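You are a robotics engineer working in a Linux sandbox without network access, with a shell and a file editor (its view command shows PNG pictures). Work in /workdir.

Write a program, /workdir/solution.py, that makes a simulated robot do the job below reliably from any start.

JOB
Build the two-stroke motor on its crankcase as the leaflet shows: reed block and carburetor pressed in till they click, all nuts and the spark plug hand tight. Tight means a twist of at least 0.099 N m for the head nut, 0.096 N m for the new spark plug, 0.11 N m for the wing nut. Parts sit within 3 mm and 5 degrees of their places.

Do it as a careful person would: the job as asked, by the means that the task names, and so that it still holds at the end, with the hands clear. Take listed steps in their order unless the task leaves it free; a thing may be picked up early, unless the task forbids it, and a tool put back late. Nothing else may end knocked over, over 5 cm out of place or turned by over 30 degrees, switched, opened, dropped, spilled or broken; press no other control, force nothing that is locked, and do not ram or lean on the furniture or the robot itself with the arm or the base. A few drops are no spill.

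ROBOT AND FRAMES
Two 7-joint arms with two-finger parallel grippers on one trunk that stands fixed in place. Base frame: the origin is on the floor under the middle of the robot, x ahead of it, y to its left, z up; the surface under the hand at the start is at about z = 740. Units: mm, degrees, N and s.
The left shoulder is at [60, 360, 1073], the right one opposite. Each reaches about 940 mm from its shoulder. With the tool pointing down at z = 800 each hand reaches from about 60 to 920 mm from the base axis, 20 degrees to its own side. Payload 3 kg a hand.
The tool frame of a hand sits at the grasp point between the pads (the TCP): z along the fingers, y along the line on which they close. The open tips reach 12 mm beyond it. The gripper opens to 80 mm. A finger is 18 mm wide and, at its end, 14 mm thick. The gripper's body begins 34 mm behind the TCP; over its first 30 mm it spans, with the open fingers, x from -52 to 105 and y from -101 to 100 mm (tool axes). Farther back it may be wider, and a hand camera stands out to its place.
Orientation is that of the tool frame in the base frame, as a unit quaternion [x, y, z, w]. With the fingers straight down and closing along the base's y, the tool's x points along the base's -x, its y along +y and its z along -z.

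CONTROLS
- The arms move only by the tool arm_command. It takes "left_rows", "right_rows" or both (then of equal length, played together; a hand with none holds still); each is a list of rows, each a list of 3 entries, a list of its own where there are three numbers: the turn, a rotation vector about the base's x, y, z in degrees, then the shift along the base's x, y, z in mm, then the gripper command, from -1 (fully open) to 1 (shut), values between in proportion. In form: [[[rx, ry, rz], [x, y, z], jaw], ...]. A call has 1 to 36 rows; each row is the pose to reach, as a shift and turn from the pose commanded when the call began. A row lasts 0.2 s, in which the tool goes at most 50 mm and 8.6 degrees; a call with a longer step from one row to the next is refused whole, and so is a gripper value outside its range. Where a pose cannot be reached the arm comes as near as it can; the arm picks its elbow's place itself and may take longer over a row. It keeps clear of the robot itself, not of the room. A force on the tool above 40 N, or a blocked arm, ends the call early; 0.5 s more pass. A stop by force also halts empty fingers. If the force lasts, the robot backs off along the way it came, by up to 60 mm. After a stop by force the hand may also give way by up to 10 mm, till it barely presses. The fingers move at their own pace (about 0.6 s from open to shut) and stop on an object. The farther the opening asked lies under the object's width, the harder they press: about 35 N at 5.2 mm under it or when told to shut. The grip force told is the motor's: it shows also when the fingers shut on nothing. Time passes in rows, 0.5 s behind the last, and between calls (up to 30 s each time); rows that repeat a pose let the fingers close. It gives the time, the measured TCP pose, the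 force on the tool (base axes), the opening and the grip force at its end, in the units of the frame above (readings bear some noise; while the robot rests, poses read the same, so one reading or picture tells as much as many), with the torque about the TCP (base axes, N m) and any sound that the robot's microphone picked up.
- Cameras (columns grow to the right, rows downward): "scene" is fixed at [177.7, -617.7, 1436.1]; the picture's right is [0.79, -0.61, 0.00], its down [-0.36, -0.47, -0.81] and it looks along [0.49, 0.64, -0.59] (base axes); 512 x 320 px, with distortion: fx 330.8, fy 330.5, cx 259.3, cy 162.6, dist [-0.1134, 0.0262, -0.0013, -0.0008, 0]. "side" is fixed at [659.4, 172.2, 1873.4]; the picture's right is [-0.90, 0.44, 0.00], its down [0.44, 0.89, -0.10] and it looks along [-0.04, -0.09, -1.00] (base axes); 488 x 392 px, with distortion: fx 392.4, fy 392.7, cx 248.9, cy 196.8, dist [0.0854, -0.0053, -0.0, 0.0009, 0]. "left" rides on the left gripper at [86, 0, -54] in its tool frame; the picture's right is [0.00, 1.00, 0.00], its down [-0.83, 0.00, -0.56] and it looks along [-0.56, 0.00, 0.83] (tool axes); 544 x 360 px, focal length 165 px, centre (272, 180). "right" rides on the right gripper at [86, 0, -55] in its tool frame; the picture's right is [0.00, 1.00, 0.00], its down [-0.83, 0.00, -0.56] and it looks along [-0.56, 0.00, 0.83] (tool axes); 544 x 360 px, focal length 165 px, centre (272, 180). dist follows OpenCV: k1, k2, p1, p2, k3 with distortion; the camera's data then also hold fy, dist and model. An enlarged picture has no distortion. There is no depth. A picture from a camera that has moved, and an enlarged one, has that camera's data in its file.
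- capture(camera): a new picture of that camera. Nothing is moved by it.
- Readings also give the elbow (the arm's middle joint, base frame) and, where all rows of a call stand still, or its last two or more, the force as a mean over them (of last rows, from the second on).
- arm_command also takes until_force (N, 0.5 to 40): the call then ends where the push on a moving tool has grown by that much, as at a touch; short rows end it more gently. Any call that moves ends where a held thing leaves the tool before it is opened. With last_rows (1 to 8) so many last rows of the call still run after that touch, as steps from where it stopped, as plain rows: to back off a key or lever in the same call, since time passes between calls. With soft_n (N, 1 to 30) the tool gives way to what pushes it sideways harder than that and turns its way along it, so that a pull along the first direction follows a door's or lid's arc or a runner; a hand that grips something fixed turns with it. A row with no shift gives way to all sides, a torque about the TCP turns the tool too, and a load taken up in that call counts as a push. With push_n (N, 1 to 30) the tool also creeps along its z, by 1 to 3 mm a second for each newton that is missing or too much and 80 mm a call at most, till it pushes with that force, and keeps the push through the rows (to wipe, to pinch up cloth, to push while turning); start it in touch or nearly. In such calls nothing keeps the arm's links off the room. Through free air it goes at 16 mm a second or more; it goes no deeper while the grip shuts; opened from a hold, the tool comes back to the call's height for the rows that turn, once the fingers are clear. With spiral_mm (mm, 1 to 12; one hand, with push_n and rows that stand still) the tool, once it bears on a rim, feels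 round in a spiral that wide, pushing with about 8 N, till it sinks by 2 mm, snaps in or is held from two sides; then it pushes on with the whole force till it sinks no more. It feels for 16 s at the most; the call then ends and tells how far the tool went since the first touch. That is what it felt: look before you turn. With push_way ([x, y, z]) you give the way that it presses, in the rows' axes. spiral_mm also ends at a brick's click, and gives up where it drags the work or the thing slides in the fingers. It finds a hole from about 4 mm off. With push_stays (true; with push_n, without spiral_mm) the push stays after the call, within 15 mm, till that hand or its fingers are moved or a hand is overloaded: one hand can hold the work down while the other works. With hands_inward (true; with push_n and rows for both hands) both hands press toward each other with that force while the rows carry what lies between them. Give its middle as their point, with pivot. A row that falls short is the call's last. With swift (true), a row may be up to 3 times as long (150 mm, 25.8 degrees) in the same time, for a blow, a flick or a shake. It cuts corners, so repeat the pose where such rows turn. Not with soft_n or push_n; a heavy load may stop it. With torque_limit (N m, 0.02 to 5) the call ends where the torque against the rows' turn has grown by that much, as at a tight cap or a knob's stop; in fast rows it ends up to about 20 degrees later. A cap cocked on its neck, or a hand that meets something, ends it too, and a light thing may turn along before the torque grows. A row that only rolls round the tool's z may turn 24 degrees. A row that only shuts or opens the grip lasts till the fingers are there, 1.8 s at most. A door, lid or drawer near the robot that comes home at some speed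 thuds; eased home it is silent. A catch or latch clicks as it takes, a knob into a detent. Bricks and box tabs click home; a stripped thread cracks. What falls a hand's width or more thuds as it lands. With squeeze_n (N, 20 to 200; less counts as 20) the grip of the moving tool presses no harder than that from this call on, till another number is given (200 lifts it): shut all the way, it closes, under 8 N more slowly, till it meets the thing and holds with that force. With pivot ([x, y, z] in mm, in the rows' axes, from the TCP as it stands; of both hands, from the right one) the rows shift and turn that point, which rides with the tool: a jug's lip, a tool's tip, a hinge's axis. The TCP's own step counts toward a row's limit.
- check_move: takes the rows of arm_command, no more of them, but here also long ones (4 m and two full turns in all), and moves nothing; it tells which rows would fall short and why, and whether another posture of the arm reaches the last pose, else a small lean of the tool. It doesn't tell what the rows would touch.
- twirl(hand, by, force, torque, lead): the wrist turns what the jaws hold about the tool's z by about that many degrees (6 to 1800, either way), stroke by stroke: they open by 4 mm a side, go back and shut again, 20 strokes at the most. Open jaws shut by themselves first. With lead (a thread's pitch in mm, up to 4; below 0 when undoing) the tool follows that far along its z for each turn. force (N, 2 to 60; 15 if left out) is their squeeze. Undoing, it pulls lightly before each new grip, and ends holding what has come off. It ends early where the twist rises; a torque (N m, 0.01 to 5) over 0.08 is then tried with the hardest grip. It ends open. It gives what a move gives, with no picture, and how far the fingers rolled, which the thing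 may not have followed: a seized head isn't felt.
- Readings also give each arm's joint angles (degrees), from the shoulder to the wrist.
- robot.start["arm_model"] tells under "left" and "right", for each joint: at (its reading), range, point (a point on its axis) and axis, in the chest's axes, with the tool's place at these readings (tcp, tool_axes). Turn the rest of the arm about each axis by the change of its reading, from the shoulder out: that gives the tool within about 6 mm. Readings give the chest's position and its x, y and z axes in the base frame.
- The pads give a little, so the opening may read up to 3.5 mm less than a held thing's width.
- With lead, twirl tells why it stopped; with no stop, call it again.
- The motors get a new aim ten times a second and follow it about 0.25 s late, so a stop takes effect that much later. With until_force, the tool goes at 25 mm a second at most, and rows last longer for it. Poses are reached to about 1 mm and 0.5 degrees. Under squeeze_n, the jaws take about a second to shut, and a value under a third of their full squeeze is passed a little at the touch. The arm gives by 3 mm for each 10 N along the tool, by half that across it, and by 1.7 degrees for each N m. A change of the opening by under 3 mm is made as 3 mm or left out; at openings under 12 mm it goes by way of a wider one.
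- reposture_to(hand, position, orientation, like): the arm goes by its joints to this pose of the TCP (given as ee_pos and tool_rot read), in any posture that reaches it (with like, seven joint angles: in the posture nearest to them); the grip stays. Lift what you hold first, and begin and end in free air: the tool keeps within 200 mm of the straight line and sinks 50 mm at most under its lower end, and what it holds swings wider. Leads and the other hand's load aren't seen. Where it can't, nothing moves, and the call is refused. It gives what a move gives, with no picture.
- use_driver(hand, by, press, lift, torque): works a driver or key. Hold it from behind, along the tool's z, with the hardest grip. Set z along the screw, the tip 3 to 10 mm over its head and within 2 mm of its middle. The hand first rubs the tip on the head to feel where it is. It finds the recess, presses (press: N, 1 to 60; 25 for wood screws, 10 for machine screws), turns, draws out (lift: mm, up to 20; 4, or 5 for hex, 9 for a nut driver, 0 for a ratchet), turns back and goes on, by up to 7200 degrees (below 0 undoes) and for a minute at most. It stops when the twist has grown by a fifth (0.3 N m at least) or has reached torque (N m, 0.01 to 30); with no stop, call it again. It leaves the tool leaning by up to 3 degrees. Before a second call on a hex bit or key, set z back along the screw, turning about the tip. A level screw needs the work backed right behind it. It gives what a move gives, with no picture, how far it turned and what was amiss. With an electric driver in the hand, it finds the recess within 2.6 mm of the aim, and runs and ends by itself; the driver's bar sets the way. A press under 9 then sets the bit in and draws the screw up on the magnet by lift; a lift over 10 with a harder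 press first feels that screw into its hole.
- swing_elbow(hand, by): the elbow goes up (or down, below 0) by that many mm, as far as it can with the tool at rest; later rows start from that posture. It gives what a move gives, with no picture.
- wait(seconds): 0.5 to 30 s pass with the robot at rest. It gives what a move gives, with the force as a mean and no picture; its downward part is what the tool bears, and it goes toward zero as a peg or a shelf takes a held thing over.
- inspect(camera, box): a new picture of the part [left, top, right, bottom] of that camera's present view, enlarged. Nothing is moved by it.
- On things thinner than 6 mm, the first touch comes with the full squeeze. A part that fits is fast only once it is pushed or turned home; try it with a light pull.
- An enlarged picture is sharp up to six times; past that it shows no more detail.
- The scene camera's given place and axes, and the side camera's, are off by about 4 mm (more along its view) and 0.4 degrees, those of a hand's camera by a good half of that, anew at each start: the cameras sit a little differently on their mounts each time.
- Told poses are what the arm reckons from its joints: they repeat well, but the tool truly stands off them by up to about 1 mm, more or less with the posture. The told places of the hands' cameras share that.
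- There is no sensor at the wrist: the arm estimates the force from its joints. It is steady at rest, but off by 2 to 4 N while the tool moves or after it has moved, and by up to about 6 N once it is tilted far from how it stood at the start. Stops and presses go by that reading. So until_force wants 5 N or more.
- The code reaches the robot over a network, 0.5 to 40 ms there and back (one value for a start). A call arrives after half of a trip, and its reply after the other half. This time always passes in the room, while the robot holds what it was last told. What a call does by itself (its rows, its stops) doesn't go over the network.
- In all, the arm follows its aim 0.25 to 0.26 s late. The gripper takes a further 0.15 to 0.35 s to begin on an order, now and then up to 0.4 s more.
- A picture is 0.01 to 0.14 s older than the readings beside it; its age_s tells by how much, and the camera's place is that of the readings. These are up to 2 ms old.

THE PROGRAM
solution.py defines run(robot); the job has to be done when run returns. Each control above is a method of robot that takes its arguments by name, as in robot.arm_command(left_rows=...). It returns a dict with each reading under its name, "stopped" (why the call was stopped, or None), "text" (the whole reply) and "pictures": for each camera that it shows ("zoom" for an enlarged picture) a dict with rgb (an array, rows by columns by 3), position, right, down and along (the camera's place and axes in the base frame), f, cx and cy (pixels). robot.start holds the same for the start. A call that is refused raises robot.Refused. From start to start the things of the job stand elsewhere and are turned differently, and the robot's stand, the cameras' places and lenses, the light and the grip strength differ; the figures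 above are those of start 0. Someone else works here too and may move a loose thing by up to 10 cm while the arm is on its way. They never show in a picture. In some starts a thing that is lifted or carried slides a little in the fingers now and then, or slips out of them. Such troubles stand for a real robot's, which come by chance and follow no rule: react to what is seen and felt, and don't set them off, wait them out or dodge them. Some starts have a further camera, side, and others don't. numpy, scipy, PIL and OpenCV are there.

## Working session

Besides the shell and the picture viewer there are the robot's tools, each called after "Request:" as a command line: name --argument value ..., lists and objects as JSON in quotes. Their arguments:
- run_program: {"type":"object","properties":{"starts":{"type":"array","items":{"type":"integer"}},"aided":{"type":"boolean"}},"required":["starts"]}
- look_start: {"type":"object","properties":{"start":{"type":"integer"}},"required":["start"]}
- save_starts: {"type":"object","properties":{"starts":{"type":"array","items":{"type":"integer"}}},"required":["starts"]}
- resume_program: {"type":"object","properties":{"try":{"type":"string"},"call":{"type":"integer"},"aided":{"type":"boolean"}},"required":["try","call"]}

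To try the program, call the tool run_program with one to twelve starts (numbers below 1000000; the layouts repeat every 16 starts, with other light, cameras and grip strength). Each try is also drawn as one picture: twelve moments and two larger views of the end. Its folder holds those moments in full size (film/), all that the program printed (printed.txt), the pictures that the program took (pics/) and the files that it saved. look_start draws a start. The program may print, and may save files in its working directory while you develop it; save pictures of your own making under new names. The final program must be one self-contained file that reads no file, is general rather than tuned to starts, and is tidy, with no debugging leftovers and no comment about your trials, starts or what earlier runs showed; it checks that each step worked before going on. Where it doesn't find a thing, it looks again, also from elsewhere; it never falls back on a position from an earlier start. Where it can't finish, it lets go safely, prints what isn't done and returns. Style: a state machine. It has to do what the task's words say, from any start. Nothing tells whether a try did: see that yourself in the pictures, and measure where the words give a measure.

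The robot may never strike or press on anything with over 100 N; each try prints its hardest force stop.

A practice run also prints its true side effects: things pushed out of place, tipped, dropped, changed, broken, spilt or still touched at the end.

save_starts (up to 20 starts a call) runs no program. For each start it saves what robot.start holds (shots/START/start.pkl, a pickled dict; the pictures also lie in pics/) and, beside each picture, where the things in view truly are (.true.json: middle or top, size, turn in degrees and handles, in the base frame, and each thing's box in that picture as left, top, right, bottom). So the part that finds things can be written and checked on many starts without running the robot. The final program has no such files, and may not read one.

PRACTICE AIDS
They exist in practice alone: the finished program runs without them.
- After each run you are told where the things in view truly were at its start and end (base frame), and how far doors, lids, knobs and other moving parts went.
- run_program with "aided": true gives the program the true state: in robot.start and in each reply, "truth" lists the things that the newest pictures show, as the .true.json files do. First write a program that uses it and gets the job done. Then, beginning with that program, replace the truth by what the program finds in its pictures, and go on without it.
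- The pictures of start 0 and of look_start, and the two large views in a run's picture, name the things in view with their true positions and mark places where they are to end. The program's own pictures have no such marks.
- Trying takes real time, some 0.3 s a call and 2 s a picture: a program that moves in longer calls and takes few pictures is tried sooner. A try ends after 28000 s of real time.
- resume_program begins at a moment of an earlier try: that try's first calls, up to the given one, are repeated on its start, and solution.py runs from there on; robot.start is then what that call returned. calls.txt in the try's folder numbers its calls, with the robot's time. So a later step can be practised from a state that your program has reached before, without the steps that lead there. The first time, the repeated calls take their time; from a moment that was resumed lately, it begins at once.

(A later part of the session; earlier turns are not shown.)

```bash
cd /workdir; for f in runs/066*/log.txt; do echo == $f; grep -E "FORK T|CARB -?[0-9]|\] DOWN|SOUNDS" $f | cut -c1-250 | sed 's/stopped in row//; s/(right hand): //; s/(left hand): //'; done; cat runs/066_start123/log.txt | cut -c1-220
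```

```text
== runs/066_start112/log.txt
[310] DOWN 2161.924230518863 ['snap', 'snap', 'pop', 'pop', 'snap', 'snap']
[319] FORK T 0.16 turned 53.6 total 2216 [] rolled 65.0 drift [-0.47  0.76  0.  ] off [-0.28 -0.13] ff 4.3 gap 5.9 F [-0.2, 0.4, 1.5]  29 the torque grew by the amount asked; the commanded pose is now the measured on
[330] FORK T 0.22 turned 12.1 total 2228 [] rolled 25.1 drift [-0.46  0.52 -0.1 ] off [-0.24  0.24] ff 8.3 gap 6.6 F [1.3, 1.5, -0.6]  12 the torque grew by the amount asked; the commanded pose is now the measured on
[341] FORK T 0.28 turned 4.1 total 2232 [] rolled 20.9 drift [-0.04 -0.14  0.3 ] off [-0.08 -0.  ] ff 15.1 gap 7.3 F [0.3, 1.0, 1.2]  10 the torque grew by the amount asked; the commanded pose is now the measured on
[351] FORK T 0.34 turned 7.0 total 2239 [] rolled 24.2 drift [-0.42 -0.3  -0.7 ] off [-0.08  0.1 ] ff 0.0 gap 18.9 F [1.4, -0.1, 1.5]  11 the torque grew by the amount asked; the commanded pose is now the measured on
[363] FORK T 0.42 turned 22.7 total 2261 [] rolled 24.1 drift [-0.49  0.58 -0.2 ] off [ 0.08 -0.18] ff 0.1 gap 9.4 F [1.7, 0.1, -0.4]  11 the torque grew by the amount asked; the commanded pose is now the measured on
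[375] FORK T 0.5 turned 11.1 total 2273 ['pop'] rolled 45.6 drift [ 0.55  0.45 -0.5 ] off [0.39 0.13] ff 18.8 gap 11.5 F [0.7, 1.4, 0.4]  20 the torque grew by the amount asked; the commanded pose is now the measured on
[385] CARB -5.0 [-0.01 -0.08 -2.88] 0.41
[388] CARB -3.7 [-0.01 -0.11 -2.33] 0.55
[388] SOUNDS ['snap', 'snap', 'pop', 'pop', 'snap', 'snap', 'pop', 'snap']
== runs/066_start114/log.txt
[359] DOWN 2176.0590966361224 ['snap', 'snap', 'pop', 'snap']
[374] FORK T 0.16 turned 41.3 total 2217 [] rolled 59.6 drift [ 0.36  0.22 -0.3 ] off [ 0.31 -0.  ] ff 0.1 gap 9.8 F [0.0, -0.3, 0.2]  25 the torque grew by the amount asked; the commanded pose is now the measured on
[385] FORK T 0.22 turned 17.5 total 2235 [] rolled 24.1 drift [-0.24  1.05 -0.2 ] off [0.02 0.08] ff 0.0 gap 9.4 F [-0.1, -0.6, 0.5]  11 the torque grew by the amount asked; the commanded pose is now the measured on
[394] FORK T 0.28 turned 34.0 total 2269 [] rolled 53.9 drift [-0.14  0.48  0.7 ] off [ 0.24 -0.1 ] ff 4.4 gap 9.4 F [-0.7, -5.1, 0.5] None
[403] FORK T 0.28 turned 41.2 total 2310 [] rolled 53.9 drift [-0.58  0.49 -0.6 ] off [-0.19  0.03] ff 7.6 gap 6.7 F [-1.2, -2.0, 0.2] None
[412] FORK T 0.28 turned 13.4 total 2323 [] rolled 23.2 drift [0.48 0.18 0.  ] off [0.03 0.03] ff 0.1 gap 8.9 F [-0.4, -1.0, -0.3]  10 the torque grew by the amount asked; the commanded pose is now the measured on
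[423] FORK T 0.34 turned 34.4 total 2358 [] rolled 53.7 drift [-0.07  0.51  0.1 ] off [-0.05 -0.07] ff 11.8 gap 8.4 F [0.1, -1.1, -0.1] None
[432] FORK T 0.34 turned 10.2 total 2368 [] rolled 25.0 drift [ 0.38 -0.11 -0.2 ] off [0.26 0.06] ff 0.1 gap 8.6 F [-1.1, -0.6, -0.2]  12 the torque grew by the amount asked; the commanded pose is now the measured on
[442] FORK T 0.42 turned 7.6 total 2376 [] rolled 22.2 drift [0.   0.22 0.1 ] off [-0.19 -0.02] ff 9.1 gap 7.4 F [-2.0, -0.4, 0.2]  10 the torque grew by the amount asked; the commanded pose is now the measured on
[451] FORK T 0.5 turned -39.4 total 2336 [] rolled 54.3 drift [0.11 0.17 0.  ] off [-0.09  0.17] ff 0.1 gap 9.6 F [-1.0, -1.0, 0.0] None
[461] FORK T 0.5 turned 117.0 total 2453 [] rolled 18.3 drift [ 0.8   1.26 -0.79] off [ 0.27 -0.04] ff 17.3 gap 10.1 F [0.6, 1.0, -0.8]  10 the torque grew by the amount asked; the commanded pose is now the measured on
[463] CARB -0.2 [-0.   -0.07 -0.15] 0.58
[463] SOUNDS ['snap', 'snap', 'pop', 'snap']
== runs/066_start115/log.txt
[282] DOWN 2162.764608216711 ['snap', 'snap', 'pop', 'snap']
[291] FORK T 0.16 turned 63.0 total 2226 [] rolled 73.0 drift [-0.19  0.41  0.2 ] off [-0.15  0.14] ff 0.1 gap 9.8 F [0.4, -0.4, 0.3] None
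[303] FORK T 0.16 turned -0.0 total 2226 [] rolled 3.0 drift [-0.06 -0.36 -0.  ] off [-0.27 -0.22] ff 0.0 gap 9.8 F [-0.2, -0.3, 0.3]  3 the torque grew by the amount asked; the commanded pose is now the measured one
[312] FORK T 0.22 turned 0.0 total 2226 [] rolled 16.7 drift [-0.04  0.09 -0.2 ] off [-0.04 -0.2 ] ff 0.1 gap 9.8 F [-0.1, -0.3, 0.4]  8 the torque grew by the amount asked; the commanded pose is now the measured one
[321] FORK T 0.28 turned 37.7 total 2263 [] rolled 53.8 drift [-0.21  0.45  0.  ] off [-0.09  0.14] ff 0.0 gap 9.4 F [-0.2, 0.0, 0.8] None
[330] FORK T 0.28 turned 43.9 total 2307 [] rolled 53.7 drift [0.01 0.51 0.3 ] off [ 0.05 -0.07] ff 0.0 gap 9.0 F [1.2, -0.4, 0.7] None
[339] FORK T 0.28 turned 128.0 total 2435 [] rolled 45.1 drift [ 0.03  0.14 -0.1 ] off [ 0.29 -0.05] ff 7.4 gap 6.6 F [-0.1, -0.8, 0.6]  20 the torque grew by the amount asked; the commanded pose is now the measured on
[352] FORK T 0.34 turned 36.7 total 2472 [] rolled 53.2 drift [-0.71  0.38  0.1 ] off [-0.26  0.15] ff 16.1 gap 8.2 F [-2.5, 0.2, 1.4] None
[362] FORK T 0.34 turned -0.1 total 2472 [] rolled 11.9 drift [ 0.41 -0.29 -0.  ] off [ 0.14 -0.3 ] ff 0.0 gap 8.2 F [-0.1, -0.5, 0.2]  6 the torque grew by the amount asked; the commanded pose is now the measured one
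[371] FORK T 0.42 turned 8.0 total 2480 [] rolled 26.0 drift [0.14 0.03 0.4 ] off [0.26 0.17] ff 12.3 gap 8.2 F [0.5, -0.1, 0.7]  12 the torque grew by the amount asked; the commanded pose is now the measured on
[380] FORK T 0.5 turned 27.4 total 2507 [] rolled 29.0 drift [ 0.  -0.  -0.2] off [ 0.03 -0.24] ff 0.1 gap 9.0 F [0.9, -0.4, 0.0]  13 the torque grew by the amount asked; the commanded pose is now the measured on
[382] CARB 0.5 [ 0.   -0.05 -0.22] 0.56
[382] SOUNDS ['snap', 'snap', 'pop', 'snap', 'pop', 'snap']
== runs/066_start119/log.txt
[293] DOWN 2162.380225328857 ['snap', 'snap', 'pop', 'snap']
[302] FORK T 0.16 turned 41.1 total 2203 [] rolled 72.8 drift [0. 0. 0.] off [-0.   0.1] ff 3.1 gap 9.0 F [0.8, 0.7, -0.1] None
[314] FORK T 0.16 turned -0.1 total 2203 [] rolled 2.8 drift [0.02 0.14 0.  ] off [0.24 0.13] ff 0.1 gap 8.2 F [0.9, 0.7, 0.8]  3 the torque grew by the amount asked; the commanded pose is now the measured one
[325] FORK T 0.22 turned -0.2 total 2203 [] rolled 6.5 drift [0.16 0.12 0.2 ] off [0.18 0.01] ff 0.0 gap 8.2 F [0.0, 0.1, 0.5]  3 the torque grew by the amount asked; the commanded pose is now the measured one
[335] FORK T 0.28 turned 35.5 total 2239 [] rolled 53.9 drift [-0.2   0.47 -0.1 ] off [-0.26 -0.21] ff 4.0 gap 9.4 F [0.9, 1.1, 0.5] None
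[346] FORK T 0.28 turned 0.1 total 2239 [] rolled 5.8 drift [-0.1 -0.1  0.4] off [-0.11 -0.  ] ff 0.0 gap 8.2 F [0.2, 1.2, 0.9]  4 the torque grew by the amount asked; the commanded pose is now the measured one
[355] FORK T 0.34 turned 41.9 total 2281 [] rolled 53.8 drift [ 0.1  0.  -0.1] off [ 0.18 -0.05] ff 6.9 gap 6.2 F [0.0, -0.2, 0.9] None
[364] FORK T 0.34 turned 35.2 total 2316 ['pop'] rolled 53.7 drift [-0.18  0.56 -0.3 ] off [-0.38  0.03] ff 8.7 gap 8.6 F [-0.3, -0.3, 0.0] None
[374] CARB -1.4 [-0.   -0.07  0.29] 0.58
[390] FORK T 0.34 turned 21.3 total 2337 ['pop', 'snap'] rolled 38.1 drift [-0.24 -0.27 -0.3 ] off [0.06 0.18] ff 10.2 gap 7.4 F [0.4, -0.2, 0.2]  17 the torque grew by the amount asked; the commanded pose is now the measu
[399] FORK T 0.42 turned 23.9 total 2361 [] rolled 42.7 drift [-0.34  0.45 -0.  ] off [-0.35  0.09] ff 11.6 gap 8.2 F [0.3, 1.3, 0.6]  19 the torque grew by the amount asked; the commanded pose is now the measured on
[408] FORK T 0.5 turned 39.9 total 2401 [] rolled 52.9 drift [-0.22  0.02  0.  ] off [-0.14 -0.08] ff 0.0 gap 8.6 F [-0.3, 1.7, 0.9]  22 the torque grew by the amount asked; the commanded pose is now the measured on
[410] CARB -1.8 [-0.   -0.07  0.15] 0.6
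[410] SOUNDS ['snap', 'snap', 'pop', 'snap', 'pop', 'snap', 'pop', 'snap']
== runs/066_start120/log.txt
[301] DOWN 2161.0957624604175 ['snap', 'snap', 'pop', 'snap']
[315] FORK T 0.16 turned 54.0 total 2215 [] rolled 73.0 drift [-0.23  0.38 -0.5 ] off [0.18 0.21] ff 3.1 gap 9.3 F [0.0, 1.7, -1.6] None
[328] FORK T 0.16 turned 67.0 total 2282 [] rolled 72.9 drift [-0.47  0.52 -0.1 ] off [-0.16 -0.05] ff 0.1 gap 8.7 F [-0.2, 1.9, 0.1] None
[337] FORK T 0.16 turned 61.7 total 2344 [] rolled 73.1 drift [ 0.02 -0.44 -0.3 ] off [ 0.08 -0.01] ff 0.2 gap 9.7 F [0.5, 3.3, -1.1] None
[346] FORK T 0.16 turned 11.9 total 2356 [] rolled 27.6 drift [ 0.41 -0.18 -0.6 ] off [-0.02  0.03] ff 9.0 gap 7.4 F [0.8, 1.7, -0.8]  13 the torque grew by the amount asked; the commanded pose is now the measured on
[355] FORK T 0.22 turned 26.3 total 2382 [] rolled 44.1 drift [-0.3   0.04 -0.1 ] off [-0.03 -0.2 ] ff 11.4 gap 8.0 F [0.9, 4.0, -0.1]  20 the torque grew by the amount asked; the commanded pose is now the measured on
[365] FORK T 0.28 turned 10.4 total 2392 [] rolled 27.4 drift [-0.22  0.04  0.  ] off [-0.25 -0.04] ff 13.3 gap 8.4 F [0.6, 3.5, 0.4]  13 the torque grew by the amount asked; the commanded pose is now the measured on
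[374] FORK T 0.34 turned 7.0 total 2399 [] rolled 24.2 drift [-0.07  0.21 -0.  ] off [0.05 0.06] ff 11.8 gap 8.0 F [1.1, 0.1, -0.9]  11 the torque grew by the amount asked; the commanded pose is now the measured on
[384] FORK T 0.42 turned 16.2 total 2415 [] rolled 53.5 drift [-0.24 -0.18 -0.3 ] off [-0.06 -0.22] ff 16.8 gap 10.4 F [1.4, 4.7, 0.5] None
[395] FORK T 0.42 turned -0.0 total 2415 [] rolled 24.0 drift [-0.38 -0.16  0.3 ] off [ 0.27 -0.23] ff 17.3 gap 10.1 F [-0.8, 2.1, -1.5]  12 the torque grew by the amount asked; the commanded pose is now the measured on
[404] FORK T 0.5 turned 0.1 total 2416 [] rolled 24.5 drift [-0.08 -0.11  0.3 ] off [0.07 0.11] ff 18.4 gap 10.3 F [1.9, 1.7, -0.8]  13 the torque grew by the amount asked; the commanded pose is now the measured on
[406] CARB -0.7 [-0.   -0.09 -0.58] 0.59
[406] SOUNDS ['snap', 'snap', 'pop', 'snap']
== runs/066_start122/log.txt
[284] DOWN 2175.7487104040556 ['snap', 'snap', 'pop', 'snap']
[293] FORK T 0.16 turned 52.9 total 2229 [] rolled 72.7 drift [-0.61  0.46 -0.3 ] off [-0.21  0.02] ff 3.3 gap 9.4 F [-0.4, -1.5, 1.4] None
[306] FORK T 0.16 turned 50.3 total 2279 [] rolled 73.0 drift [-0.13  0.05  0.1 ] off [ 0.02 -0.26] ff 0.1 gap 8.1 F [0.0, -1.1, 0.1] None
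[318] FORK T 0.16 turned 57.6 total 2337 [] rolled 66.2 drift [-0.4  0.1 -0.2] off [-0.15 -0.05] ff 0.1 gap 15.7 F [-0.5, -0.3, -1.4]  29 the torque grew by the amount asked; the commanded pose is now the measured on
[329] FORK T 0.22 turned 26.0 total 2362 [] rolled 43.7 drift [0.38 0.24 0.2 ] off [ 0.25 -0.12] ff 10.9 gap 8.3 F [-1.1, -0.3, -0.1]  19 the torque grew by the amount asked; the commanded pose is now the measured on
[340] FORK T 0.28 turned 8.8 total 2371 [] rolled 23.3 drift [-0.12  0.26  0.  ] off [-0.06  0.15] ff 11.9 gap 7.0 F [-0.5, 0.3, 1.0]  11 the torque grew by the amount asked; the commanded pose is now the measured on
[349] FORK T 0.34 turned 13.3 total 2385 [] rolled 49.4 drift [0.06 0.31 0.  ] off [ 0.18 -0.15] ff 16.0 gap 10.6 F [-0.8, -1.2, 0.1]  22 the torque grew by the amount asked; the commanded pose is now the measured on
[361] FORK T 0.42 turned 30.0 total 2415 [] rolled 38.9 drift [ 0.23 -0.49 -0.5 ] off [-0.13 -0.24] ff 0.1 gap 8.3 F [-0.2, -0.1, -0.3]  17 the torque grew by the amount asked; the commanded pose is now the measured on
[374] FORK T 0.5 turned -0.1 total 2414 [] rolled 25.3 drift [-0.03  0.1   0.2 ] off [-0.01  0.3 ] ff 21.7 gap 10.5 F [-0.8, -0.3, 0.1]  12 the torque grew by the amount asked; the commanded pose is now the measured on
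[376] CARB -2.0 [-0.   -0.07  0.08] 0.59
[376] SOUNDS ['snap', 'snap', 'pop', 'snap']
== runs/066_start123/log.txt
== runs/066_start126/log.txt
[295] DOWN 2176.096004857733 ['snap', 'snap', 'pop', 'snap']
[304] FORK T 0.16 turned -0.2 total 2176 [] rolled 11.1 drift [-0.22  0.01 -0.5 ] off [ 0.08 -0.32] ff 0.0 gap 9.5 F [-0.2, -0.9, 0.1]  6 the torque grew by the amount asked; the commanded pose is now the measured one
[313] FORK T 0.22 turned 34.6 total 2210 [] rolled 53.6 drift [ 0.04 -0.13  0.4 ] off [-0.13 -0.15] ff 3.5 gap 9.0 F [0.7, -0.1, 0.7] None
[324] FORK T 0.22 turned 46.8 total 2257 [] rolled 54.0 drift [0.31 0.04 0.  ] off [0.2  0.06] ff 0.0 gap 8.1 F [-0.3, 0.4, -0.5] None
[333] FORK T 0.22 turned 17.7 total 2275 [] rolled 22.7 drift [ 0.11  0.28 -0.4 ] off [ 0.09 -0.19] ff 4.2 gap 4.2 F [-0.7, -0.3, 0.3]  11 the torque grew by the amount asked; the commanded pose is now the measured on
[342] FORK T 0.28 turned 37.2 total 2312 [] rolled 53.8 drift [-0.64  0.64  0.  ] off [-0.07  0.02] ff 9.1 gap 7.8 F [-1.4, 1.1, -1.2] None
[351] FORK T 0.28 turned 14.2 total 2326 [] rolled 25.9 drift [-0.29  0.34  0.2 ] off [-0.23  0.07] ff 8.3 gap 6.2 F [-0.6, -0.5, -0.7]  13 the torque grew by the amount asked; the commanded pose is now the measured on
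[361] FORK T 0.34 turned 35.7 total 2362 [] rolled 53.5 drift [0.11 0.4  0.1 ] off [ 0.12 -0.29] ff 14.4 gap 8.7 F [-1.7, 1.5, -1.5] None
[370] FORK T 0.34 turned 115.4 total 2477 [] rolled 29.8 drift [-0.15  0.48  0.4 ] off [0.04 0.2 ] ff 15.4 gap 9.5 F [1.2, -0.6, 0.0]  14 the torque grew by the amount asked; the commanded pose is now the measured on
[389] FORK T 0.42 turned 18.3 total 2496 ['snap'] rolled 25.3 drift [-0.32  0.26 -0.1 ] off [-0.2  -0.14] ff 30.1 gap 4.2 F [0.6, -1.8, -0.4]  12 the torque grew by the amount asked; the commanded pose is now the measured 
[400] FORK T 0.5 turned -11.6 total 2484 [] rolled 24.0 drift [0.25 0.51 0.5 ] off [-0.02 -0.01] ff 17.3 gap 10.1 F [0.5, -0.3, 0.4]  11 the torque grew by the amount asked; the commanded pose is now the measured on
[402] CARB 0.0 [-0.   -0.08 -1.41] 0.56
[402] SOUNDS ['snap', 'snap', 'pop', 'snap', 'pop', 'snap']
[0] FIND_CRANKCASE reed block 0
[0] CALIBRATE_CAMERAS reed block 0
[1]     arm_c r 7  [389.6, -330.4, 1112.5] F [-1.6, 0.6, -0.4] M [-0.06, -0.18, 0.0] gap 80.1 0.0 t 8.3 q [8, -3, -2] 
[2]     arm_c l 8  [732.7, 41.0, 974.9] F [0.6, 1.1, 0.2] M [-0.07, -0.01, -0.24] gap 80.1 0.1 t 10.5 q [18, 10, -7] 
[4]     arm_c l 12  [733.8, 41.7, 974.7] F [0.5, 0.9, -1.9] M [-0.15, -0.1, -0.1] gap 80.1 0.0 t 13.5 q [27, -2, 2] 
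[6]     arm_c l 13  [676.7, 68.6, 958.4] F [0.0, 0.8, 0.1] M [0.02, -0.17, -0.02] gap 80.1 0.1 t 16.7 q [16, 8, -12] 
[8]     arm_c l 13  [733.5, 42.1, 974.6] F [0.3, 1.1, -1.0] M [-0.05, -0.21, -0.06] gap 80.1 0.1 t 20.0 q [9, 24, -18] 
[10]     arm_c l 12  [733.9, 41.7, 975.2] F [0.4, 1.0, -0.9] M [-0.04, -0.32, -0.13] gap 80.1 0.0 t 23.0 q [2, 35, -26] 
[12]     arm_c l 7  [668.3, 72.5, 952.7] F [0.3, 2.0, 0.5] M [0.08, -0.16, -0.12] gap 80.1 0.0 t 25.0 q [-3, 24, -51] 
[13] PRINT reed block: the crankcase isn't where it seemed to be
[13] GIVE_UP reed block 0
[13] PRINT Not done: reed block, carburetor, filter dish, pleated filter, filter cover, wing nut, base gasket, cylinder, head gasket, cylinder head, washer, washer, washer, washer, head nut, head nut, head nut, head nut,
[13] FINISH reed block 0
[14]     arm_c l 28  [411.3, 309.9, 1113.2] F [0.5, 0.3, 0.3] M [-0.06, 0.09, -0.09] gap 80.1 0.1 t 31.6 q [-44, 41, 34] 
[15]     arm_c l 3  [389.9, 329.9, 1112.6] F [2.1, 0.6, -1.1] M [-0.08, 0.03, -0.05] gap 80.1 0.0 t 32.7 q [-48, 41, 34] 
[16]     arm_c r 3  [389.8, -330.1, 1112.7] F [-0.3, 0.8, -0.5] M [-0.05, -0.04, -0.07] gap 80.1 0.1 t 33.9 q [8, -3, -2] 
[16] END 41
```

```bash
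cd /workdir; grep -l crack runs/*/log.txt; ls runs/066_start123 runs/066_start123/pics; python dev/sv.py 066_start123 /tmp/a.png 3 1 0-20; cat dev/sv.py | head -30; grep -E "force on the tool|stops so far" runs/066_start115/log.txt | grep -v "changed by" | head -3 | cut -c1-400
```

```text
runs/066_start123:
calls.txt
film
film.png
first.pkl
log.txt
pics
printed.txt
solution.py
views.pkl

runs/066_start123/pics:
000_left.json
000_left.png
000_right.json
000_right.png
000_scene.json
000_scene.png
000_side.json
000_side.png
004_zoom.json
004_zoom.png
007_zoom.json
007_zoom.png
009_zoom.json
009_zoom.png
012_zoom.json
012_zoom.png
014_zoom.json
014_zoom.png
017_zoom.json
017_zoom.png
# sv.py run out cols scale n1 n2 ... : montage of the stored views
exec(open('/workdir/dev/lib3.py').read())
run='/workdir/runs/'+sys.argv[1]; L=load_views(run); cols=int(sys.argv[3]); sc=float(sys.argv[4]); ims=[]
for a in sys.argv[5:]:
    ns=[n for n in L if int(a.split('-')[0])<=n<=int(a.split('-')[-1])]
    for n in ns:
        im=cv2.imdecode(np.frombuffer(L[n][3]['jpg'],np.uint8),1)
        im=cv2.resize(im,(int(544*sc),int(360*sc)),interpolation=cv2.INTER_AREA)[::-1,::-1].copy()
        cv2.putText(im,str(n),(3,14),0,0.5,(0,255,255),1); ims.append(im)
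while len(ims)%cols: ims.append(np.zeros_like(ims[0]))
cv2.imwrite(sys.argv[2],np.vstack([np.hstack(ims[i:i+cols]) for i in range(0,len(ims),cols)]))
[345]     arm_c r 1  [735.1, -22.0, 938.4] F [-0.4, -0.5, 3.4] M [0.21, -0.24, 0.06] gap 9.8 0.1 t 544.6 q [18, 13, -10] stopped in row 1 (right hand): the force on the tool passed its limit at 40 N (the readings are from after the stop); the commanded pose is now the measured one
```

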